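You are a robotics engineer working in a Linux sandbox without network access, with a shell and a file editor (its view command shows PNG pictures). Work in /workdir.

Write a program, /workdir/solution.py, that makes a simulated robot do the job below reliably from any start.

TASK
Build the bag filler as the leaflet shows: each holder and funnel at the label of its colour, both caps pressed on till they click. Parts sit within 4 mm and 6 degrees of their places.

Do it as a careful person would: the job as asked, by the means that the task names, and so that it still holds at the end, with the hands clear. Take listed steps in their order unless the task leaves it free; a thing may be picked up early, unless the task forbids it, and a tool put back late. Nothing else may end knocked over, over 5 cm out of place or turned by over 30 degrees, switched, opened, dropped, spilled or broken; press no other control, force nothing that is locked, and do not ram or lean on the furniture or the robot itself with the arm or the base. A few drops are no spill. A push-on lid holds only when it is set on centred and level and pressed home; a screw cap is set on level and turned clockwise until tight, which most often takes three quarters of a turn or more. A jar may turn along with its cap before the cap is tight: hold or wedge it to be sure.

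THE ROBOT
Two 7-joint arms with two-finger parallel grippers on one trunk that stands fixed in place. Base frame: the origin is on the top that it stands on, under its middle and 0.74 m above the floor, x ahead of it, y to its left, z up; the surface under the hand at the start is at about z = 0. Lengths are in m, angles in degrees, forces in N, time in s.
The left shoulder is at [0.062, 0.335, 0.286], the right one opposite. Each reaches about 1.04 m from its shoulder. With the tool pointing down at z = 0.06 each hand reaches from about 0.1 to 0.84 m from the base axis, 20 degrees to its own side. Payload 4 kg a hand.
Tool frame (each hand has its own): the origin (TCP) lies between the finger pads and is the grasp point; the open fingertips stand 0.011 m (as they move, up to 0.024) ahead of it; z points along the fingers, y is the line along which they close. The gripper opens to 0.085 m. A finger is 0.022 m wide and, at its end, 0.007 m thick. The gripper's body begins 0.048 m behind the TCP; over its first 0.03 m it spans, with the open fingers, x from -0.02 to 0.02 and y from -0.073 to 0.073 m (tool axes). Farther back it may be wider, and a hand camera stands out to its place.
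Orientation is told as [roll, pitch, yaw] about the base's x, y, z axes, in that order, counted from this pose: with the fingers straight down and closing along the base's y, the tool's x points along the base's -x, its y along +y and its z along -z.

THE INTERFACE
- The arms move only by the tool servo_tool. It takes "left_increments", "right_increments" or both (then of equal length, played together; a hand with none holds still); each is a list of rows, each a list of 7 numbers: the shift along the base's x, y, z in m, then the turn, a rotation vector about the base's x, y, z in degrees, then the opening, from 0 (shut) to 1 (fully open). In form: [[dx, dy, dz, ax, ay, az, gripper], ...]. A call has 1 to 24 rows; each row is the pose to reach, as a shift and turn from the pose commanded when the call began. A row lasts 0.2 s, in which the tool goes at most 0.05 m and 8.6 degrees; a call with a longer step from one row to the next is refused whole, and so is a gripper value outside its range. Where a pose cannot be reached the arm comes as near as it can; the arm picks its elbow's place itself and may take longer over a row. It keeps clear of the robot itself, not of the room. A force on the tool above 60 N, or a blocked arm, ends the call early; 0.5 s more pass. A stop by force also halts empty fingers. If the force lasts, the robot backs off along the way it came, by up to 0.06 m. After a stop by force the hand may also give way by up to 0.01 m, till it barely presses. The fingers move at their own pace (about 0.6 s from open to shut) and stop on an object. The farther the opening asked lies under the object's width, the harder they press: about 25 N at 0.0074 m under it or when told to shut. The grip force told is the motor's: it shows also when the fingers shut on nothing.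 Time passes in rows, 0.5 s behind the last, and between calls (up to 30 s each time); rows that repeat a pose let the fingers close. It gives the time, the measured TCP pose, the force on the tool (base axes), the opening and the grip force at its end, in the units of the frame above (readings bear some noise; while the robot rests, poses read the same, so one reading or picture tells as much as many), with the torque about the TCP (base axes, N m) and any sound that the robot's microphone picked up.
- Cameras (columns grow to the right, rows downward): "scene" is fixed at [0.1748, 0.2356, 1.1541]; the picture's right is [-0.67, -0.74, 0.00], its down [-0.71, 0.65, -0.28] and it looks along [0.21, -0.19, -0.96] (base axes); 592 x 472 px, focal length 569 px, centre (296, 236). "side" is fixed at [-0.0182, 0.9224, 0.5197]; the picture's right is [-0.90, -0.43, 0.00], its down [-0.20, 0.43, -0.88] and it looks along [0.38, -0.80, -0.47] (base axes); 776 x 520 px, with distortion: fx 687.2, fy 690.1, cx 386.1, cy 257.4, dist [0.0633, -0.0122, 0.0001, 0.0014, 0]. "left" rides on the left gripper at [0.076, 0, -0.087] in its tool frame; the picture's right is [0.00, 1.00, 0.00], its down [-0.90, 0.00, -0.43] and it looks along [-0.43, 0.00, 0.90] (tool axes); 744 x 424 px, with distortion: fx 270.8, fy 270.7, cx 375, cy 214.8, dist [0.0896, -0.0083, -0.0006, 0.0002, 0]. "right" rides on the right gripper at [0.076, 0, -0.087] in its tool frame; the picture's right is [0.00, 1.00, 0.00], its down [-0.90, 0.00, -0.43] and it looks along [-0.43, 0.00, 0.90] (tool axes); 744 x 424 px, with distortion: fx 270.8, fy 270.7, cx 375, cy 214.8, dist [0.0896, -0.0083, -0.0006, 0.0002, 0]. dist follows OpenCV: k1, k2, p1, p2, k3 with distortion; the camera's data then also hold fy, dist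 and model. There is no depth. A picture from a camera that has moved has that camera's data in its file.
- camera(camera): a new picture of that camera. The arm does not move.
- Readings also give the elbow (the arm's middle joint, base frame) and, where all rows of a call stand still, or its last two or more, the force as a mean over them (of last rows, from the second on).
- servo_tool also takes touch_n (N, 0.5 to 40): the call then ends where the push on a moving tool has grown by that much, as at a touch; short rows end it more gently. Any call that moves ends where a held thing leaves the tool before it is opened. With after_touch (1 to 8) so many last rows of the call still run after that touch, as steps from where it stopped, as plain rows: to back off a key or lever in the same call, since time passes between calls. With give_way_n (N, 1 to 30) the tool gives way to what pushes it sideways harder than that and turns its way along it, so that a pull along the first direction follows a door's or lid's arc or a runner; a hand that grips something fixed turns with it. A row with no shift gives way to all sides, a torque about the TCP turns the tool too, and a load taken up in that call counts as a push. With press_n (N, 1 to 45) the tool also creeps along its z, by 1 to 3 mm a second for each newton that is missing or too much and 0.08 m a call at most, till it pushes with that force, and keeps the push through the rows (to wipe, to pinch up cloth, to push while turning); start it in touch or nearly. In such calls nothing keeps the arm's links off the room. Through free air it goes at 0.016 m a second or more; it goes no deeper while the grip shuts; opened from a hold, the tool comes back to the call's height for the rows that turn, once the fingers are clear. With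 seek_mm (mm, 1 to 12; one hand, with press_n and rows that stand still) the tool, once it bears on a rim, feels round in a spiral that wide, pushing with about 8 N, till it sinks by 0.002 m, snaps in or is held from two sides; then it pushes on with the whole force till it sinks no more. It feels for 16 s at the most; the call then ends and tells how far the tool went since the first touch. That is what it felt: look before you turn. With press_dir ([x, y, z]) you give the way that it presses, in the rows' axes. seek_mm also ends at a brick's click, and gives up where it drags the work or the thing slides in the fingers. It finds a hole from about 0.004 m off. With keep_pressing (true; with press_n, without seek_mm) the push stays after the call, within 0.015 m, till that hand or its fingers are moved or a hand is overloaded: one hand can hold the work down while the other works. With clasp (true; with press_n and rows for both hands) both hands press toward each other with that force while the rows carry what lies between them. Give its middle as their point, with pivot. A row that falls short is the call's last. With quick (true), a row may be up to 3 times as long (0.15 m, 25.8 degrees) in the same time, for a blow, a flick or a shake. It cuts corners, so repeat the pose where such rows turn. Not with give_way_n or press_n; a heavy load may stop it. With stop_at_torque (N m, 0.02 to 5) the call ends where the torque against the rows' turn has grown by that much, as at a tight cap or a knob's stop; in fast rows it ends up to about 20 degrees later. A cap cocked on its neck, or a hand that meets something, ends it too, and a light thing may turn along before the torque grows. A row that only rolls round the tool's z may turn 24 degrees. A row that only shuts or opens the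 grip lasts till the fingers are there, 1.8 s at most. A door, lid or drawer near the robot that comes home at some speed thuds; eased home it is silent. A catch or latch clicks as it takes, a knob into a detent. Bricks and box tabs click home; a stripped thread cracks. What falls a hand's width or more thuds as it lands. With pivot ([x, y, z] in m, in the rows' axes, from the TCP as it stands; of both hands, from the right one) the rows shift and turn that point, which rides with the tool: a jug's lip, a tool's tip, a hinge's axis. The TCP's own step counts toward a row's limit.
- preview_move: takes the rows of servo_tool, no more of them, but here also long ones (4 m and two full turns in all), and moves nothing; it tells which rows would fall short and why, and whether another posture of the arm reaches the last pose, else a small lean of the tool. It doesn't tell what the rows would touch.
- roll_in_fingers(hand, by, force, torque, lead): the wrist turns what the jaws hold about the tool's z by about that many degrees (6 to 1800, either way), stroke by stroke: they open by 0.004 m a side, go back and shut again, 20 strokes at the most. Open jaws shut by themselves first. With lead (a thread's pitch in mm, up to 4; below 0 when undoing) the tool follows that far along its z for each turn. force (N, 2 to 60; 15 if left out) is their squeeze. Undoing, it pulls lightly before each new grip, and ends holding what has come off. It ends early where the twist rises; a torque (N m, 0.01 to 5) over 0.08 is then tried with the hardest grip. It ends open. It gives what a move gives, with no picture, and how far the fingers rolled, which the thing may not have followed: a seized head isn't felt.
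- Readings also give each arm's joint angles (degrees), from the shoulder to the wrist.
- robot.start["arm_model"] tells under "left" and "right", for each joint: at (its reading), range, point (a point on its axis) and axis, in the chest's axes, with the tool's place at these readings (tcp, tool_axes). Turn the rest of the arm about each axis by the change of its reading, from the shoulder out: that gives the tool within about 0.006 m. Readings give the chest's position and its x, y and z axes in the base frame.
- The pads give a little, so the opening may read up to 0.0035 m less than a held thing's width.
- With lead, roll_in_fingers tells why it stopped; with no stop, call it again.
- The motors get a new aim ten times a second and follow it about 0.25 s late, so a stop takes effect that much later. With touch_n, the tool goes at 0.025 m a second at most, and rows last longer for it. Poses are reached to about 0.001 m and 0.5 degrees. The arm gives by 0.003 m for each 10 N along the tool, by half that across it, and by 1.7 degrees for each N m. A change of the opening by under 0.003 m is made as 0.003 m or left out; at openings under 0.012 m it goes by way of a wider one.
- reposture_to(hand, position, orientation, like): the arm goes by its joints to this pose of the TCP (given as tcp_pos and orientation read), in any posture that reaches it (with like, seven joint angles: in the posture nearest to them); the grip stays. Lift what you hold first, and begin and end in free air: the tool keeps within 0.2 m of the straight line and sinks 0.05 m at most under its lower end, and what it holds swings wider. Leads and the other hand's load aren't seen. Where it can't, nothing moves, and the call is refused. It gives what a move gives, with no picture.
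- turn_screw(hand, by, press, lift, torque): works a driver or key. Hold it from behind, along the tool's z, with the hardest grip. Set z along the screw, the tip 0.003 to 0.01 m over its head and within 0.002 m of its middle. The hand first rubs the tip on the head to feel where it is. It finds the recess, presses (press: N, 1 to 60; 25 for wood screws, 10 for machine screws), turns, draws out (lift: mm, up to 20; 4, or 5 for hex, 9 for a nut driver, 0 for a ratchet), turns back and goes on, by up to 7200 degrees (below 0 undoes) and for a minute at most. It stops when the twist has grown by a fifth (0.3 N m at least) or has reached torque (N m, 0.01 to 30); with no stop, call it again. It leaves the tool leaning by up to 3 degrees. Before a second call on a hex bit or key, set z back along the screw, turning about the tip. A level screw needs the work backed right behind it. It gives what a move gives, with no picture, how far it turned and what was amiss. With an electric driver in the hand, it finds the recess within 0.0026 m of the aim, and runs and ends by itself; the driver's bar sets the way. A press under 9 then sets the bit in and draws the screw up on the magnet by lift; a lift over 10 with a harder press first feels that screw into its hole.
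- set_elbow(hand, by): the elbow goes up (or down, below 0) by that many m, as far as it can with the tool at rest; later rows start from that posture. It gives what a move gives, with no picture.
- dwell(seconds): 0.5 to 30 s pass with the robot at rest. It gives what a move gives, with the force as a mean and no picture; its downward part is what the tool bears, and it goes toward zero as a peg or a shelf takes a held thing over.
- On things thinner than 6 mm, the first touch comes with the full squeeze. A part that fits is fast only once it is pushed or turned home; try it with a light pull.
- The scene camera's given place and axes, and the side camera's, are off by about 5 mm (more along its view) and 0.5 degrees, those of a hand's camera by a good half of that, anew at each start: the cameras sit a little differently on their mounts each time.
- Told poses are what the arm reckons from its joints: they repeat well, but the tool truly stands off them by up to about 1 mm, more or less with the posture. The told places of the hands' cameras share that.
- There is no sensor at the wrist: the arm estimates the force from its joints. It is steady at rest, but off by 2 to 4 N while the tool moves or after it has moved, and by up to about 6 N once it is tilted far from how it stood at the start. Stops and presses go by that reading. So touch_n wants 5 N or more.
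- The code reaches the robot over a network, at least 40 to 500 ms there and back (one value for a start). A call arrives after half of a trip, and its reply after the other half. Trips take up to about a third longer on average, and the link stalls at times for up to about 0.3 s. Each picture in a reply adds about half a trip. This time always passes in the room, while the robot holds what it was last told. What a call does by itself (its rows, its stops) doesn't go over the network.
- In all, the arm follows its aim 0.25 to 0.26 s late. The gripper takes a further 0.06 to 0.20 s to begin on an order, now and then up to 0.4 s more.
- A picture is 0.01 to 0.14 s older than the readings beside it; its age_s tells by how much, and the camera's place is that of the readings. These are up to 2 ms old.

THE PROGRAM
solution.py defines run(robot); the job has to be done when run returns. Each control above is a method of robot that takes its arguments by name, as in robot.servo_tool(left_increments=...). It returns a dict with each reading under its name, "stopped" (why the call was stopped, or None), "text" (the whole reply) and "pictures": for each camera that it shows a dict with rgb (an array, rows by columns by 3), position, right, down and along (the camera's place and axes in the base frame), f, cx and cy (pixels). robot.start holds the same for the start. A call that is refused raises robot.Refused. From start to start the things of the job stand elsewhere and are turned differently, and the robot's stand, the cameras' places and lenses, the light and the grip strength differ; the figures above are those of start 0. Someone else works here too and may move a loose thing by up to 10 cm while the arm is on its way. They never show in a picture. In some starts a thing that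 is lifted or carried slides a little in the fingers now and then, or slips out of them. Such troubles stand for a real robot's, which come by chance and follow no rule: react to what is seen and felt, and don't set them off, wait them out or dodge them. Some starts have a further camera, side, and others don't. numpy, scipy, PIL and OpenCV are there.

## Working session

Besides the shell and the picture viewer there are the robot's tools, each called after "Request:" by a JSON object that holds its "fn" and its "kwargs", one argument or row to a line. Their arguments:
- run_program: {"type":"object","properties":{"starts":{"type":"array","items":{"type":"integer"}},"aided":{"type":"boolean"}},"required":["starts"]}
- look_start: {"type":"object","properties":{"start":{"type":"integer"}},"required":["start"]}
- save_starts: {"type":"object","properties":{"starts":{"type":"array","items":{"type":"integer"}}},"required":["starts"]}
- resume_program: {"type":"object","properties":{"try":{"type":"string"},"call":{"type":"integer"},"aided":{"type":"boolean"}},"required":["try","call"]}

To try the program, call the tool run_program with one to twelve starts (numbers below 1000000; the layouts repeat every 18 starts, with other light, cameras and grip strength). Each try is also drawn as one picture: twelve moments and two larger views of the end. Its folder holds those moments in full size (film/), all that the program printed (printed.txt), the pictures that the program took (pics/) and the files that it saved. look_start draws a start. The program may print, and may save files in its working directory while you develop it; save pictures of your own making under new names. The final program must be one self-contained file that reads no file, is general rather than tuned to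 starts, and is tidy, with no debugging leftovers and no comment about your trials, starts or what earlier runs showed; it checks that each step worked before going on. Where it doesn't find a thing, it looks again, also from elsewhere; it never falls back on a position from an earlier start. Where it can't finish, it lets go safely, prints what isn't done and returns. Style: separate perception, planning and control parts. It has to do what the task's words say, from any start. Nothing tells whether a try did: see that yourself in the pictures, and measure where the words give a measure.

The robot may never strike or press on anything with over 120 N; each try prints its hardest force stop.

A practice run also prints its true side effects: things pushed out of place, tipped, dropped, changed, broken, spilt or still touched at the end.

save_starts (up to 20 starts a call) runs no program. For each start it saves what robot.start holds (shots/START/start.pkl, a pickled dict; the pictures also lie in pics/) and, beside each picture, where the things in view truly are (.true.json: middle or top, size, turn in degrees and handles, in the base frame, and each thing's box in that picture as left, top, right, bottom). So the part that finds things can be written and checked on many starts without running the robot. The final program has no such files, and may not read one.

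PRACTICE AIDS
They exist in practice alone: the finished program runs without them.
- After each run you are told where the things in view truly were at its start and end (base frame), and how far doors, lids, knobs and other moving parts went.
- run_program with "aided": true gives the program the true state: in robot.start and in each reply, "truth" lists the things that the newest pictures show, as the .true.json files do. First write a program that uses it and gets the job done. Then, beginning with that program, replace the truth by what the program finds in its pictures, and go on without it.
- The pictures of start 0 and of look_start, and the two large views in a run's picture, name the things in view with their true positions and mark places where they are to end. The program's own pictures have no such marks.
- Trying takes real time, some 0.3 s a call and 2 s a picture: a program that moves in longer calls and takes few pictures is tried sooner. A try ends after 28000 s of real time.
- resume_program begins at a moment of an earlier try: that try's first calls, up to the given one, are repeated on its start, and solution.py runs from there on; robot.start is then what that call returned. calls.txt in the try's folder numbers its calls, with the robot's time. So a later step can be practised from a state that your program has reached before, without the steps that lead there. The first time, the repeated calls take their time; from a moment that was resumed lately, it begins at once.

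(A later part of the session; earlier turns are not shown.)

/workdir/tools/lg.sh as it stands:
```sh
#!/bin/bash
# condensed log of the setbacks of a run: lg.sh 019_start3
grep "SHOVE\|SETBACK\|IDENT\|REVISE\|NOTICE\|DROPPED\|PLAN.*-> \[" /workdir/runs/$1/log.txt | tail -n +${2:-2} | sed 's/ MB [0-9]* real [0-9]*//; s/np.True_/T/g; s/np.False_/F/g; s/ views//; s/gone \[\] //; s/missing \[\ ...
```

Request:
{"fn": "run_program", "kwargs": {
  "starts": [6,8,9,11,15,17],
  "aided": true
}}

```text
start 6: the program ran to its end; ended at 3352 s after 1130 calls; force stops 1, the hardest at 67 N; side effects: none; picture: runs/019_start6/film.png
truly, at the start (base frame, m): filler base middle [0.29, 0.108, 0.013], turned -89.0 degrees; upright middle [0.393, 0.573, 0.078], turned -85.0 degrees; upright middle [0.4, 0.498, 0.078], turned -85.0 degrees; funnel deck middle [0.34, 0.387, 0.021], turned 5.0 degrees; red bag holder middle [0.174, -0.362, 0.031], turned 14.0 degrees; red funnel middle [0.468, -0.242, 0.05], turned -172.0 degrees; stopper middle [0.301, -0.159, 0.047], turned 156.0 degrees; yellow bag holder middle [0.233, -0.128, 0.034], turned -147.0 degrees; yellow funnel middle [0.31, -0.356, 0.05], turned -80.0 degrees; stopper middle [0.322, -0.288, 0.047], turned -75.0 degrees; green bag holder middle [0.177, -0.258, 0.032], turned -129.0 degrees; green funnel middle [0.451, -0.099, 0.05], turned 0.0 degrees; stopper middle [0.384, -0.153, 0.047], turned 179.0 degrees; locking cap middle [0.32, 0.546, 0.018], turned 41.0 degrees; locking cap middle [0.373, 0.457, 0.018], turned -95.0 degrees; filler leaflet middle [0.62, 0.1, 0.133], turned -90.0 degrees
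truly, at the end (base frame, m): filler base middle [0.29, 0.108, 0.013], turned -89.0 degrees; upright middle [0.292, -0.029, 0.096], turned -90.0 degrees; upright middle [0.288, 0.249, 0.076], turned 91.0 degrees; funnel deck middle [0.29, 0.114, 0.139], turned -89.0 degrees; red bag holder middle [0.289, 0.188, 0.044], turned -89.0 degrees; red funnel middle [0.289, 0.195, 0.136], turned -127.0 degrees; stopper middle [0.301, -0.159, 0.047], turned 156.0 degrees; yellow bag holder middle [0.289, 0.108, 0.044], turned -89.0 degrees; yellow funnel middle [0.275, -0.076, 0.046], turned -8.0 degrees; stopper middle [0.322, -0.288, 0.047], turned -75.0 degrees; green bag holder middle [0.291, 0.028, 0.044], turned 91.0 degrees; green funnel middle [0.291, 0.036, 0.147], turned 29.0 degrees; stopper middle [0.384, -0.153, 0.047], turned 179.0 degrees; locking cap middle [0.292, -0.021, 0.164], turned -57.0 degrees; locking cap middle [0.287, 0.252, 0.145], turned -57.0 degrees; filler frame board middle [0.332, 0.472, 0.011], turned -85.0 degrees
Setback: the holder is not as it was seen before.
Setback: something near the holder seems to have been moved.
Setback: the holder has slipped out of the right hand.
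Setback: the holder has slipped out of the left hand.
Setback: the right arm has met something.
Setback: the upright has slipped out of the left hand.
Setback: the upright has slipped out of the left hand.
Setback: the deck has slipped out of the left hand.
Setback: the cap has slipped out of the left hand.
Setback: the funnel has slipped out of the right hand.
Setback: the yellow funnel would not go in.
Giving up: the upright is nowhere to be seen.
Not in place: second upright, deck, second cap, yellow funnel, green funnel, stopper of the red funnel, stopper of the yellow funnel, stopper of the green funnel.
calls 1130 views 292 cpu 2974 real 4808 MB 1138

start 8: the program ran to its end; ended at 2866 s after 1135 calls; force stops 0; side effects: none; picture: runs/019_start8/film.png
truly, at the start (base frame, m): filler base middle [0.321, 0.104, 0.013], turned -23.0 degrees; upright middle [0.511, 0.514, 0.078], turned -93.0 degrees; upright middle [0.507, 0.439, 0.078], turned -93.0 degrees; funnel deck middle [0.431, 0.338, 0.021], turned -3.0 degrees; red bag holder middle [0.239, -0.373, 0.034], turned -112.0 degrees; red funnel middle [0.437, -0.253, 0.05], turned -124.0 degrees; stopper middle [0.248, -0.31, 0.047], turned -177.0 degrees; yellow bag holder middle [0.222, -0.203, 0.034], turned 12.0 degrees; yellow funnel middle [0.411, -0.413, 0.05], turned -30.0 degrees; stopper middle [0.336, -0.312, 0.047], turned 32.0 degrees; green bag holder middle [0.2, -0.302, 0.034], turned -86.0 degrees; green funnel middle [0.332, -0.212, 0.05], turned 18.0 degrees; stopper middle [0.323, -0.4, 0.047], turned 20.0 degrees; locking cap middle [0.232, 0.427, 0.01], turned -43.0 degrees; locking cap middle [0.387, 0.456, 0.018], turned 26.0 degrees; filler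 leaflet middle [0.62, 0.05, 0.133], turned -90.0 degrees
truly, at the end (base frame, m): filler base middle [0.321, 0.104, 0.013], turned -23.0 degrees; upright middle [0.448, 0.049, 0.076], turned 157.0 degrees; upright middle [0.194, 0.158, 0.076], turned 157.0 degrees; funnel deck middle [0.321, 0.104, 0.129], turned -23.0 degrees; red bag holder middle [0.247, 0.135, 0.044], turned 157.0 degrees; red funnel middle [0.437, -0.253, 0.05], turned -124.0 degrees; stopper middle [0.248, -0.31, 0.047], turned -177.0 degrees; yellow bag holder middle [0.32, 0.103, 0.044], turned -23.0 degrees; yellow funnel middle [0.411, -0.413, 0.05], turned -30.0 degrees; stopper middle [0.336, -0.312, 0.047], turned 32.0 degrees; green bag holder middle [0.395, 0.072, 0.044], turned 157.0 degrees; green funnel middle [0.332, -0.212, 0.05], turned 18.0 degrees; stopper middle [0.323, -0.4, 0.047], turned 20.0 degrees; locking cap middle [0.324, 0.218, 0.01], turned 164.0 degrees; locking cap middle [0.448, 0.049, 0.144], turned -66.0 degrees; funnel board middle [0.31, -0.295, 0.012], turned -86.0 degrees
Setback: the holder has slipped out of the left hand.
Setback: the right arm found no way.
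Setback: the right arm found no way.
Setback: the right arm found no way.
Setback: the right arm found no way.
Setback: the holder isn't between the fingers.
Setback: the upright has slipped out of the left hand.
Setback: the upright has slipped out of the left hand.
Setback: the upright has slipped out of the left hand.
Setback: the deck has slipped out of the left hand.
Setback: the cap has slipped out of the left hand.
Setback: something near the cap seems to have been moved.
Setback: the cap has slipped out of the left hand.
Setback: the first cap would not go in.
Setback: the first cap would not go in.
Setback: the first cap would not go in.
Setback: the first cap would not go in.
Setback: the first cap would not go in.
Setback: the first cap would not go in.
Setback: the first cap would not go in.
Setback: the first cap would not go in.
Setback: the first cap would not go in.
Setback: the first cap would not go in.
Setback: the first cap would not go in.
Setback: the first cap would not go in.
Giving up: there have been too many setbacks in a row.
Not in place: first cap, red funnel, yellow funnel, green funnel, stopper of the red funnel, stopper of the yellow funnel, stopper of the green funnel.
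calls 1135 views 238 cpu 650 real 2800 MB 483

start 9: the program ran to its end; ended at 2847 s after 1084 calls; force stops 0; side effects: none; picture: runs/019_start9/film.png
truly, at the start (base frame, m): filler base middle [0.317, 0.277, 0.013], turned 6.0 degrees; upright middle [0.391, 0.616, 0.078], turned -103.0 degrees; upright middle [0.374, 0.543, 0.078], turned -103.0 degrees; funnel deck middle [0.282, 0.457, 0.021], turned -13.0 degrees; red bag holder middle [0.248, -0.183, 0.034], turned -97.0 degrees; red funnel middle [0.412, -0.068, 0.05], turned 22.0 degrees; stopper middle [0.183, -0.178, 0.047], turned 162.0 degrees; yellow bag holder middle [0.236, 0.028, 0.034], turned -92.0 degrees; yellow funnel middle [0.48, -0.191, 0.05], turned -150.0 degrees; stopper middle [0.277, -0.082, 0.047], turned 58.0 degrees; green bag holder middle [0.201, -0.079, 0.034], turned 43.0 degrees; green funnel middle [0.471, 0.054, 0.05], turned -103.0 degrees; stopper middle [0.301, -0.145, 0.047], turned -178.0 degrees; locking cap middle [0.233, 0.679, 0.018], turned 177.0 degrees; locking cap middle [0.262, 0.559, 0.018], turned -137.0 degrees; filler leaflet middle [0.621, 0.251, 0.133], turned -89.0 degrees
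truly, at the end (base frame, m): filler base middle [0.317, 0.277, 0.013], turned 6.0 degrees; upright middle [0.455, 0.291, 0.076], turned -174.0 degrees; upright middle [0.18, 0.263, 0.076], turned -174.0 degrees; funnel deck middle [0.317, 0.277, 0.129], turned 6.0 degrees; red bag holder middle [0.238, 0.268, 0.044], turned -174.0 degrees; red funnel middle [0.238, 0.269, 0.132], turned -174.0 degrees; stopper middle [0.319, 0.277, 0.16], turned -133.0 degrees; yellow bag holder middle [0.318, 0.277, 0.044], turned 6.0 degrees; yellow funnel middle [0.319, 0.277, 0.132], turned -114.0 degrees; stopper middle [0.398, 0.284, 0.16], turned 156.0 degrees; green bag holder middle [0.398, 0.286, 0.044], turned -174.0 degrees; green funnel middle [0.398, 0.285, 0.132], turned -83.0 degrees; stopper middle [0.239, 0.269, 0.16], turned -113.0 degrees; locking cap middle [0.455, 0.291, 0.145], turned 134.0 degrees; locking cap middle [0.18, 0.263, 0.145], turned 151.0 degrees; filler frame board middle [0.301, 0.54, 0.011], turned -103.0 degrees
Setback: the holder has slipped out of the right hand.
Setback: the holder has slipped out of the left hand.
Setback: the holder has slipped out of the right hand.
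Setback: the holder has slipped out of the right hand.
Setback: the upright has slipped out of the left hand.
Setback: the upright is not as it was seen before.
Setback: the upright is not as it was seen before.
Setback: the upright is not as it was seen before.
Setback: the upright is not as it was seen before.
Setback: the upright is not as it was seen before.
Setback: the upright is not as it was seen before.
Setback: the upright is not as it was seen before.
Setback: the upright is not as it was seen before.
Setback: the upright is not as it was seen before.
Setback: the upright has slipped out of the left hand.
Setback: the cap has slipped out of the left hand.
Setback: the cap has slipped out of the left hand.
Setback: the funnel has slipped out of the right hand.
Setback: the stopper has slipped out of the left hand.
Setback: the stopper has slipped out of the left hand.
Setback: something near the stopper seems to have been moved.
Setback: something near the stopper seems to have been moved.
Setback: the stopper doesn't sit right in its place.
The bag filler is built.
calls 1084 views 269 cpu 564 real 2227 MB 433

start 11: the program crashed; ended at 1118 s after 385 calls; force stops 0; side effects: none; picture: runs/019_start11/film.png
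truly, at the start (base frame, m): filler base middle [0.362, 0.049, 0.013], turned -93.0 degrees; upright middle [0.379, 0.496, 0.078], turned -83.0 degrees; upright middle [0.389, 0.422, 0.078], turned -83.0 degrees; funnel deck middle [0.333, 0.309, 0.021], turned 7.0 degrees; red bag holder middle [0.24, -0.368, 0.034], turned -90.0 degrees; red funnel middle [0.445, -0.28, 0.05], turned -90.0 degrees; stopper middle [0.378, -0.386, 0.047], turned -131.0 degrees; yellow bag holder middle [0.2, -0.166, 0.034], turned 35.0 degrees; yellow funnel middle [0.496, -0.372, 0.05], turned 3.0 degrees; stopper middle [0.124, -0.385, 0.013], turned -85.0 degrees; green bag holder middle [0.207, -0.287, 0.034], turned -5.0 degrees; green funnel middle [0.324, -0.244, 0.05], turned -41.0 degrees; stopper middle [0.292, -0.368, 0.047], turned 135.0 degrees; locking cap middle [0.31, 0.524, 0.018], turned 10.0 degrees; locking cap middle [0.224, 0.458, 0.018], turned -143.0 degrees; filler leaflet middle [0.62, 0.05, 0.133], turned -90.0 degrees
truly, at the end (base frame, m): filler base middle [0.362, 0.049, 0.013], turned -93.0 degrees; upright middle [0.308, 0.623, 0.006], turned 0.0 degrees; upright middle [0.371, 0.186, 0.076], turned -94.0 degrees; funnel deck middle [0.333, 0.309, 0.021], turned 7.0 degrees; red bag holder middle [0.368, 0.128, 0.044], turned -93.0 degrees; red funnel middle [0.445, -0.28, 0.05], turned -90.0 degrees; stopper middle [0.378, -0.386, 0.047], turned -131.0 degrees; yellow bag holder middle [0.363, 0.049, 0.044], turned 86.0 degrees; yellow funnel middle [0.496, -0.372, 0.05], turned 3.0 degrees; stopper middle [0.124, -0.385, 0.013], turned -85.0 degrees; green bag holder middle [0.358, -0.032, 0.044], turned 87.0 degrees; green funnel middle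 [0.324, -0.244, 0.05], turned -41.0 degrees; stopper middle [0.292, -0.368, 0.047], turned 135.0 degrees; locking cap middle [0.31, 0.524, 0.018], turned 10.0 degrees; locking cap middle [0.224, 0.458, 0.018], turned -143.0 degrees; filler frame board middle [0.322, 0.393, 0.011], turned -83.0 degrees
Setback: the upright has slipped out of the left hand.
Setback: the upright has slipped out of the left hand.
calls 385 views 109 cpu 2670 real 3865 MB 488
Traceback (most recent call last):
  File "solution.py", line 2548, in run
    try: _run(robot)
         ~~~~^^^^^^^
  File "solution.py", line 2494, in run
    job.build()
    ~~~~~~~~~^^
  File "solution.py", line 2472, in build
    self.make_sure(place)
    ~~~~~~~~~~~~~~^^^^^^^
  File "solution.py", line 2431, in make_sure
    views = [] if place is None else self.scout.look_round(place)
                                     ~~~~~~~~~~~~~~~~~~~~~^^^^^^^
  File "solution.py", line 2194, in look_round
    self.scene.revise(views)
    ~~~~~~~~~~~~~~~~~^^^^^^^
  File "solution.py", line 2557, in _rev2
    t0=time.process_time();old=list(s.things);_rev(s,views,anyhow)
                                              ~~~~^^^^^^^^^^^^^^^^
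  File "solution.py", line 1189, in revise
    self.find_at(slot, views)
    ~~~~~~~~~~~~^^^^^^^^^^^^^
  File "solution.py", line 1199, in find_at
    views = nearest_views(views, goal.middle, 6)
  File "solution.py", line 627, in nearest_views
    distances = np.linalg.norm(rays, axis=1)
numpy.exceptions.AxisError: axis 1 is out of bounds for array of dimension 1

start 15: the program ran to its end; ended at 1530 s after 652 calls; force stops 0; side effects: none; picture: runs/019_start15/film.png
truly, at the start (base frame, m): filler base middle [0.412, -0.002, 0.013], turned 80.0 degrees; upright middle [0.399, 0.471, 0.078], turned -86.0 degrees; upright middle [0.404, 0.396, 0.078], turned -86.0 degrees; funnel deck middle [0.341, 0.286, 0.021], turned 4.0 degrees; red bag holder middle [0.274, -0.446, 0.034], turned 116.0 degrees; red funnel middle [0.445, -0.33, 0.05], turned -90.0 degrees; stopper middle [0.308, -0.239, 0.047], turned -168.0 degrees; yellow bag holder middle [0.24, -0.242, 0.034], turned -90.0 degrees; yellow funnel middle [0.456, -0.464, 0.05], turned -55.0 degrees; stopper middle [0.272, -0.305, 0.047], turned -60.0 degrees; green bag holder middle [0.204, -0.33, 0.034], turned 34.0 degrees; green funnel middle [0.445, -0.242, 0.05], turned -90.0 degrees; stopper middle [0.379, -0.386, 0.047], turned -120.0 degrees; locking cap middle [0.275, 0.441, 0.018], turned -124.0 degrees; locking cap middle [0.333, 0.403, 0.018], turned -82.0 degrees; filler leaflet middle [0.62, 0.0, 0.133], turned -90.0 degrees
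truly, at the end (base frame, m): filler base middle [0.412, -0.002, 0.013], turned 80.0 degrees; upright middle [0.389, -0.137, 0.076], turned -100.0 degrees; upright middle [0.435, 0.134, 0.076], turned -99.0 degrees; funnel deck middle [0.338, 0.033, 0.018], turned -100.0 degrees; red bag holder middle [0.399, -0.08, 0.044], turned -100.0 degrees; red funnel middle [0.445, -0.33, 0.05], turned -90.0 degrees; stopper middle [0.308, -0.239, 0.047], turned -168.0 degrees; yellow bag holder middle [0.411, -0.001, 0.044], turned 80.0 degrees; yellow funnel middle [0.456, -0.464, 0.05], turned -55.0 degrees; stopper middle [0.272, -0.305, 0.047], turned -60.0 degrees; green bag holder middle [0.425, 0.078, 0.044], turned -99.0 degrees; green funnel middle [0.445, -0.242, 0.05], turned -90.0 degrees; stopper middle [0.379, -0.386, 0.047], turned -120.0 degrees; locking cap middle [0.275, 0.441, 0.018], turned -124.0 degrees; locking cap middle [0.333, 0.403, 0.018], turned -82.0 degrees; funnel board middle [0.35, -0.33, 0.012], turned -90.0 degrees
Setback: the holder has slipped out of the left hand.
Setback: the holder has slipped out of the right hand.
Setback: the holder has slipped out of the right hand.
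Setback: no way was found to bring the green holder to its place.
Setback: the upright has slipped out of the left hand.
Setback: the deck has slipped out of the left hand.
Setback: the deck is not as it was seen before.
Giving up: the deck is nowhere to be seen.
Not in place: deck, first cap, second cap, red funnel, yellow funnel, green funnel, stopper of the red funnel, stopper of the yellow funnel, stopper of the green funnel.
calls 652 views 193 cpu 538 real 1778 MB 999

start 17: the program ran to its end; ended at 1255 s after 507 calls; force stops 0; side effects: none; picture: runs/019_start17/film.png
truly, at the start (base frame, m): filler base middle [0.387, 0.106, 0.013], turned -69.0 degrees; upright middle [0.42, 0.525, 0.078], turned -90.0 degrees; upright middle [0.42, 0.45, 0.078], turned -90.0 degrees; funnel deck middle [0.35, 0.345, 0.021], turned 0.0 degrees; red bag holder middle [0.21, -0.308, 0.034], turned -30.0 degrees; red funnel middle [0.55, -0.25, 0.023], turned 129.0 degrees; stopper middle [0.287, -0.232, 0.047], turned -85.0 degrees; yellow bag holder middle [0.203, -0.146, 0.034], turned -67.0 degrees; yellow funnel middle [0.502, -0.35, 0.05], turned -38.0 degrees; stopper middle [0.383, -0.297, 0.047], turned -109.0 degrees; green bag holder middle [0.24, -0.23, 0.034], turned -90.0 degrees; green funnel middle [0.466, -0.124, 0.05], turned 8.0 degrees; stopper middle [0.328, -0.379, 0.039], turned -112.0 degrees; locking cap middle [0.436, 0.562, 0.018], turned 133.0 degrees; locking cap middle [0.416, 0.491, 0.018], turned -148.0 degrees; filler leaflet middle [0.62, 0.1, 0.133], turned -90.0 degrees
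truly, at the end (base frame, m): filler base middle [0.387, 0.106, 0.013], turned -69.0 degrees; upright middle [0.437, -0.022, 0.076], turned -69.0 degrees; upright middle [0.337, 0.235, 0.076], turned -69.0 degrees; funnel deck middle [0.311, 0.076, 0.021], turned -62.0 degrees; red bag holder middle [0.359, 0.181, 0.044], turned 111.0 degrees; red funnel middle [0.55, -0.25, 0.023], turned 129.0 degrees; stopper middle [0.287, -0.232, 0.047], turned -85.0 degrees; yellow bag holder middle [0.387, 0.107, 0.044], turned -69.0 degrees; yellow funnel middle [0.502, -0.35, 0.05], turned -38.0 degrees; stopper middle [0.383, -0.297, 0.047], turned -109.0 degrees; green bag holder middle [0.416, 0.032, 0.044], turned -69.0 degrees; green funnel middle [0.466, -0.124, 0.05], turned 8.0 degrees; stopper middle [0.328, -0.379, 0.039], turned -112.0 degrees; locking cap middle [0.436, 0.562, 0.018], turned 133.0 degrees; locking cap middle [0.416, 0.491, 0.018], turned -148.0 degrees; funnel board middle [0.35, -0.23, 0.012], turned -90.0 degrees
Setback: the holder isn't between the fingers.
Setback: the holder has slipped out of the right hand.
Setback: the deck has slipped out of the left hand.
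Giving up: the deck is nowhere to be seen.
Not in place: deck, first cap, second cap, red funnel, yellow funnel, green funnel, stopper of the red funnel, stopper of the yellow funnel, stopper of the green funnel.
calls 507 views 140 cpu 335 real 1319 MB 761
```

```bash
cd /workdir; tools/lg.sh 019_start6 2 150 | head -60
```

```text
IDENT holder True 4 [ 0.174 -0.362  0.031] sup 0.64 err[-0.5, -0.3, -0.1] tilt 13.4/13 dyaw -0.5 cpu 5
IDENT holder True 4 [ 0.177 -0.258  0.031] sup 0.63 err[-0.0, 0.0, -0.9] tilt 12.6/12 dyaw 0.2 cpu 6
SETBACK the holder is not as it was seen before
IDENT holder False 4 [ 0.238 -0.129  0.035] sup 0.03 err[-12.4, 47.8, 0.9] tilt 178.3/0 dyaw 2.6 cpu 25
REVISE 4 cpu 75 new [('holder', [0.25, -0.177, 0.034], 0.57, 'err[0.3, 0.2, 0.0] tilt 0.0/0 dyaw -0.4', T)] 
IDENT holder True 4 [ 0.25  -0.177  0.034] sup 0.68 err[0.1, 0.1, 0.0] tilt 0.0/0 dyaw -0.3 cpu 5
NOTICE [('stopper', [0.384, -0.153, 0.047], 'err[0.2, 0.4, 0.0] tilt 0.0/0')]
SETBACK something near the holder seems to have been moved
IDENT stopper True 4 [ 0.384 -0.153  0.047] sup 0.74 err[0.0, 0.2, 0.0] tilt 0.0/0 cpu 2
DROPPED holder [244.0, -307.0, 112.3]
SETBACK the holder has slipped out of the right hand
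REVISE 3 cpu 9 gone ['holder'] new [('holder', [0.214, -0.28, 0.026], 0.78, 'err[0.3, -0.1, 0.3] tilt 89.4/90 dyaw 0.4', False), ('holder', [0.171, -0
IDENT holder True 4 [ 0.214 -0.28   0.026] sup 0.68 err[0.3, -0.3, 0.5] tilt 90.4/90 dyaw 0.4 cpu 5
IDENT holder True 4 [ 0.171 -0.252  0.031] sup 0.63 err[0.6, 0.1, -0.4] tilt 11.0/10 dyaw -0.9 cpu 7
DROPPED holder [267.6, 14.1, 106.9]
SETBACK the holder has slipped out of the left hand
REVISE 3 cpu 60 missing ['holder']
REVISE 21 cpu 40 new [('holder', [0.259, 0.032, 0.051], 0.68, 'err[1.2, 0.2, -0.6] tilt 0.0/0 dyaw 0.8', True)] 
IDENT holder True 4 [0.259 0.032 0.054] sup 0.82 err[1.1, -0.0, 1.7] tilt 179.7/0 dyaw 0.4 cpu 6
SETBACK the right arm has met something
REVISE 3 cpu 48 gone ['holder'] new [('holder', [0.265, 0.023, 0.08], 0.29, 'err[0.3, -8.7, 27.7] tilt 94.9/0 dyaw -78.9', T)] 
IDENT holder True 4 [ 0.154 -0.251  0.026] sup 0.61 err[-0.6, -0.6, 0.0] tilt 0.0/0 dyaw -0.6 cpu 28
IDENT holder True 4 [0.266 0.032 0.053] sup 0.75 err[1.3, -0.0, 0.6] tilt 0.0/0 dyaw 0.2 cpu 33
PLAN call 437 red holder [ 0.214 -0.28   0.026] -> [0.42  0.208 0.026] left grip 3 tilts 30/60 cpu 12
DROPPED upright [370.0, 431.8, 172.5]
SETBACK the upright has slipped out of the left hand
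REVISE 3 cpu 136 new [('upright', [0.452, 0.433, 0.03], 0.66, 'err[0.6, 0.8, -1.1] tilt 80.1/80 dyaw 0.6', True)] 
IDENT upright True 4 [0.452 0.433 0.03 ] sup 0.65 err[0.6, 0.7, -0.7] tilt 79.8/80 dyaw 0.4 cpu 3
DROPPED upright [300.5, 284.8, 173.4]
SETBACK the upright has slipped out of the left hand
REVISE 3 cpu 3 new [('upright', [0.306, 0.298, 0.07], 0.74, 'err[0.7, 0.7, 0.0] tilt 0.0/0 dyaw -0.2', False)] 
DROPPED deck [351.3, 350.1, 97.2]
SETBACK the deck has slipped out of the left hand
REVISE 3 cpu 6 new [('deck', [0.339, 0.384, 0.022], 0.68, 'err[0.2, 0.2, 1.2] tilt 0.0/0 dyaw -0.3', False)] 
DROPPED cap [324.2, 299.1, 161.7]
SETBACK the cap has slipped out of the left hand
REVISE 3 cpu 3 new [('cap', [0.338, 0.318, 0.01], 0.79, 'err[-0.1, 1.3, -0.5] tilt 0.0/0', False)] 
NOTICE [('upright', [0.292, -0.029, 0.077], 'err[0.5, 0.8, 0.6] tilt 0.1/0 dyaw -0.3')]
DROPPED funnel [277.8, -86.7, 242.0]
SETBACK the funnel has slipped out of the right hand
REVISE 3 cpu 12 new [('funnel', [0.276, -0.075, 0.044], 0.66, 'err[0.5, 0.1, -2.0] tilt 15.8/16', True)] 
IDENT funnel True 4 [ 0.276 -0.075  0.044] sup 0.60 err[0.5, -0.1, -2.0] tilt 15.9/16 cpu 2
SETBACK the yellow funnel would not go in
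IDENT funnel True 4 [ 0.275 -0.076  0.044] sup 0.54 err[0.2, 0.1, -2.0] tilt 15.7/16 cpu 17
REVISE 4 cpu 27 gone ['deck', 'cap', 'funnel'] new [('funnel', [0.274, 0.259, 0.067], 0.58, 'err[-14.6, 63.9, -69.2] tilt 105.4/4', T), ('cap', [0.604
IDENT funnel False 4 [0.275 0.258 0.067] sup 0.00 err[-14.4, 63.5, -69.3] tilt 105.3/4 cpu 13
IDENT cap False 4 [ 0.614 -0.121  0.04 ] sup 0.30 err[321.8, -99.6, -124.5] tilt 92.4/6 cpu 5
REVISE 12 cpu 236 gone ['upright'] new [('funnel', [0.291, 0.036, 0.147], 0.37, 'err[0.0, 0.4, 0.3] tilt 0.0/4', T), ('cap', [0.051, 0.089, 0.11], 0.5
IDENT funnel True 4 [0.292 0.036 0.148] sup 0.70 err[0.6, -0.1, 0.8] tilt 4.0/4 cpu 16
IDENT cap False 4 [0.051 0.089 0.111] sup 0.02 err[-240.8, 110.0, -52.7] tilt 37.4/6 cpu 3
REVISE 20 cpu 276 new [('cap', [0.293, -0.02, 0.164], 0.65, 'err[0.8, 0.6, -0.2] tilt 5.7/6', True)] missing ['upright', 'deck']
REVISE 38 cpu 139 new [('upright', [-0.02, 0.537, 0.039], 0.46, 'err[-308.3, 287.7, -37.2] tilt 107.9/3 dyaw 89.3', T)] missing ['deck']
IDENT cap True 4 [ 0.292 -0.021  0.163] sup 0.73 err[0.2, 0.5, -0.6] tilt 6.5/6 cpu 1
IDENT upright False 4 [-0.02   0.537  0.038] sup 0.00 err[-308.4, 287.6, -37.5] tilt 107.3/3 dyaw 88.3 cpu 60
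REVISE 46 cpu 146 new [('upright', [0.161, 0.844, 0.094], 0.62, 'err[-126.7, 595.1, 18.1] tilt 37.4/3 dyaw 76.7', True)] missing ['deck']
IDENT upright False 4 [0.19  0.856 0.029] sup 0.17 err[-97.7, 606.8, -47.3] tilt 90.1/3 dyaw -0.9 cpu 96
REVISE 50 cpu 211 new [('upright', [0.124, 0.536, 0.121], 0.48, 'err[-164.1, 286.8, 44.8] tilt 71.2/3 dyaw 89.0', T)] missing ['deck']
IDENT upright False 4 [0.124 0.536 0.121] sup 0.00 err[-164.1, 287.0, 44.6] tilt 71.4/3 dyaw -89.9 cpu 92
REVISE 54 cpu 260 missing ['upright', 'deck']
REVISE 72 cpu 319 missing ['upright', 'deck']
```

```bash
cd /workdir && tools/lg.sh 019_start11 2 170; grep "PLAN" runs/019_start11/log.txt | tail -4 | cut -c1-150; tail -12 runs/019_start11/log.txt | cut -c1-150
```

```text
IDENT stopper True 4 [ 0.123 -0.385  0.013] sup 0.77 err[-0.8, -0.5, 0.1] tilt 96.4/97 cpu 2
SETBACK the upright has slipped out of the left hand
REVISE 3 cpu 164 missing ['upright']
REVISE 21 cpu 129 new [('upright', [0.001, 0.77, 0.074], 0.44, 'err[-292.4, 397.5, 36.6] tilt 88.3/90 dyaw -1.6', T)] 
IDENT upright False 4 [0.001 0.769 0.075] sup 0.04 err[-292.4, 397.5, 37.6] tilt 87.8/90 dyaw -10.3 cpu 97
REVISE 25 cpu 159 new [('upright', [0.293, 0.371, 0.037], 0.74, 'err[0.4, -0.7, -0.2] tilt 90.2/90 dyaw 0.2', True)] 
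IDENT upright True 4 [0.293 0.372 0.037] sup 0.70 err[0.3, -0.4, -0.3] tilt 90.1/90 dyaw -0.0 cpu 3
PLAN call 277 SHOVE upright [0.293 0.372 0.037] left tilt 0 [22.0, 82.1] cpu 91
IDENT upright False 4 [0.315 0.454 0.037] sup 0.03 err[27.9, 49.5, 23.3] tilt 89.3/90 dyaw -67.7 cpu 89
REVISE 4 cpu 51 new [('upright', [0.278, 0.754, 0.114], 0.0, 'err[-8.7, 349.7, 99.7] tilt 0.0/90 dyaw -55.0', True)] 
IDENT upright False 4 [0.278 0.753 0.115] sup 0.00 err[-9.0, 349.0, 100.6] tilt 0.0/90 dyaw -52.6 cpu 75
REVISE 8 cpu 88 new [('upright', [0.094, 0.775, 0.18], 0.61, 'err[-192.7, 370.5, 166.1] tilt 87.9/90 dyaw 77.8', True)] 
IDENT upright False 4 [0.094 0.774 0.18 ] sup 0.06 err[-192.8, 370.4, 166.5] tilt 88.0/90 dyaw 65.6 cpu 83
REVISE 12 cpu 155 new [('upright', [0.37, 0.349, 0.022], 0.36, 'err[82.9, -55.1, 8.0] tilt 91.3/90 dyaw -70.5', T)] 
IDENT upright False 4 [ 0.383  0.332 -0.001] sup 0.19 err[95.8, -71.5, -14.9] tilt 80.6/90 dyaw -74.7 cpu 104
REVISE 16 cpu 258 new [('upright', [0.288, 0.404, 0.014], 0.72, 'err[0.6, -0.3, 0.2] tilt 90.4/90 dyaw 9.5', True)] 
IDENT upright True 4 [0.288 0.404 0.014] sup 0.66 err[0.7, -0.5, 0.2] tilt 90.2/90 dyaw 87.1 cpu 2
PLAN call 344 brown upright [0.288 0.404 0.014] -> [0.308 0.624 0.006] left grip 11 tilts 0/0 cpu 7
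IDENT upright True 4 [0.309 0.624 0.006] sup 0.76 err[0.8, -0.3, 0.4] tilt 90.3/90 dyaw 57.9 cpu 2
SETBACK the upright has slipped out of the left hand
PLAN call 195 brown upright [0.38  0.496 0.078] -> second upright left grip 0 tilts 0/0 cpu 0 MB 448 real 388
PLAN call 277 SHOVE upright [0.293 0.372 0.037] left tilt 0 [22.0, 82.1] cpu 91
PLAN call 344 brown upright [0.288 0.404 0.014] -> [0.308 0.624 0.006] left grip 11 tilts 0/0 cpu 7 MB 488 real 2798
PLAN call 373 brown upright [0.309 0.624 0.006] -> second upright left grip 5 tilts 30/60 cpu 1 MB 488 real 2831
   377 servo l 6  t1106 [385.1, 624.0, 85.7] F [0.5, -1.5, -2.7] w 77.9  
   378 servo l 2  t1107 [385.0, 624.2, 85.8] F [0.6, -1.6, -2.7] w 77.9  
   379 LOOK l view 107 take
      followed upright 0.75 moved [-0.4, 0.2, -0.0] 0.2 err[0.5, -0.1, 0.3] tilt 90.1/90 dyaw 79.9
   380 servo l 2  t1108 [385.0, 624.2, 85.8] F [1.6, -2.1, -2.0] w 77.9  
   381 servo l 16 {'touch_n': 6.0} t1112 [349.1, 624.2, 25.1] F [1.7, -2.0, 0.7] w 77.9  
   382 LOOK l view 108 _grasp
      followed upright 0.79 moved [-0.2, -0.1, -0.1] 0.2 err[0.3, -0.2, 0.2] tilt 89.9/90 dyaw -74.5
   383 servo l 2  t1115 [349.3, 624.1, 25.3] F [1.4, -2.2, 0.9] w 58.1  
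   384 servo l 5 {'touch_n': 12.0} t1116 [349.1, 624.3, 37.5] F [1.3, -1.1, -2.0] w 50.8 the held thing left the tool 
   385 servo l 3  t1118 [349.1, 624.2, 64.8] F [1.3, -2.2, -2.2] w 50.8  
SETBACK the upright has slipped out of the left hand
```

```bash
cd /workdir; wc -l src/*.py; ls; ls runs | tail -30; cat tools/build.sh; cat tools/lg.sh
```

```text
   138 src/00_head.py
   105 src/10_shapes.py
    65 src/12_things.py
   154 src/20_view.py
   148 src/24_fit.py
   327 src/28_find.py
    38 src/30_room.py
   256 src/32_scene.py
   339 src/40_kin.py
   337 src/50_plan.py
   184 src/60_hand.py
   406 src/70_job.py
  2497 total
__pycache__
pics
runs
shots
solution.py
src
start0
tools
view
010_start6
010_start8
010_start9
011_start1
012_start1
013_start1
014_start1
014_start5
015_start0
015_start1
015_start2
015_start5
016_start0
016_start1
016_start14
016_start2
016_start5
016_start7
018_start10
018_start12
018_start13
018_start3
018_start4
018_start7
019_start11
019_start15
019_start17
019_start6
019_start8
019_start9
#!/bin/bash
cd /workdir; if [ "$1" = final ]; then cat src/*.py > solution.py; else cat src/*.py tools/dbg.py $1 > solution.py; fi; python3 -m py_compile solution.py && wc -l solution.py
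#!/bin/bash
# condensed log of the setbacks of a run: lg.sh 019_start3
grep "SHOVE\|SETBACK\|IDENT\|REVISE\|NOTICE\|DROPPED\|PLAN.*-> \[" /workdir/runs/$1/log.txt | tail -n +${2:-2} | sed 's/ MB [0-9]* real [0-9]*//; s/np.True_/T/g; s/np.False_/F/g; s/ views//; s/gone \[\] //; s/missing \[\]//; s/new \[\] //' | grep -v "^REVISE [0-9]* cpu [0-9]* $" | cut -c1-${3:-170}
```

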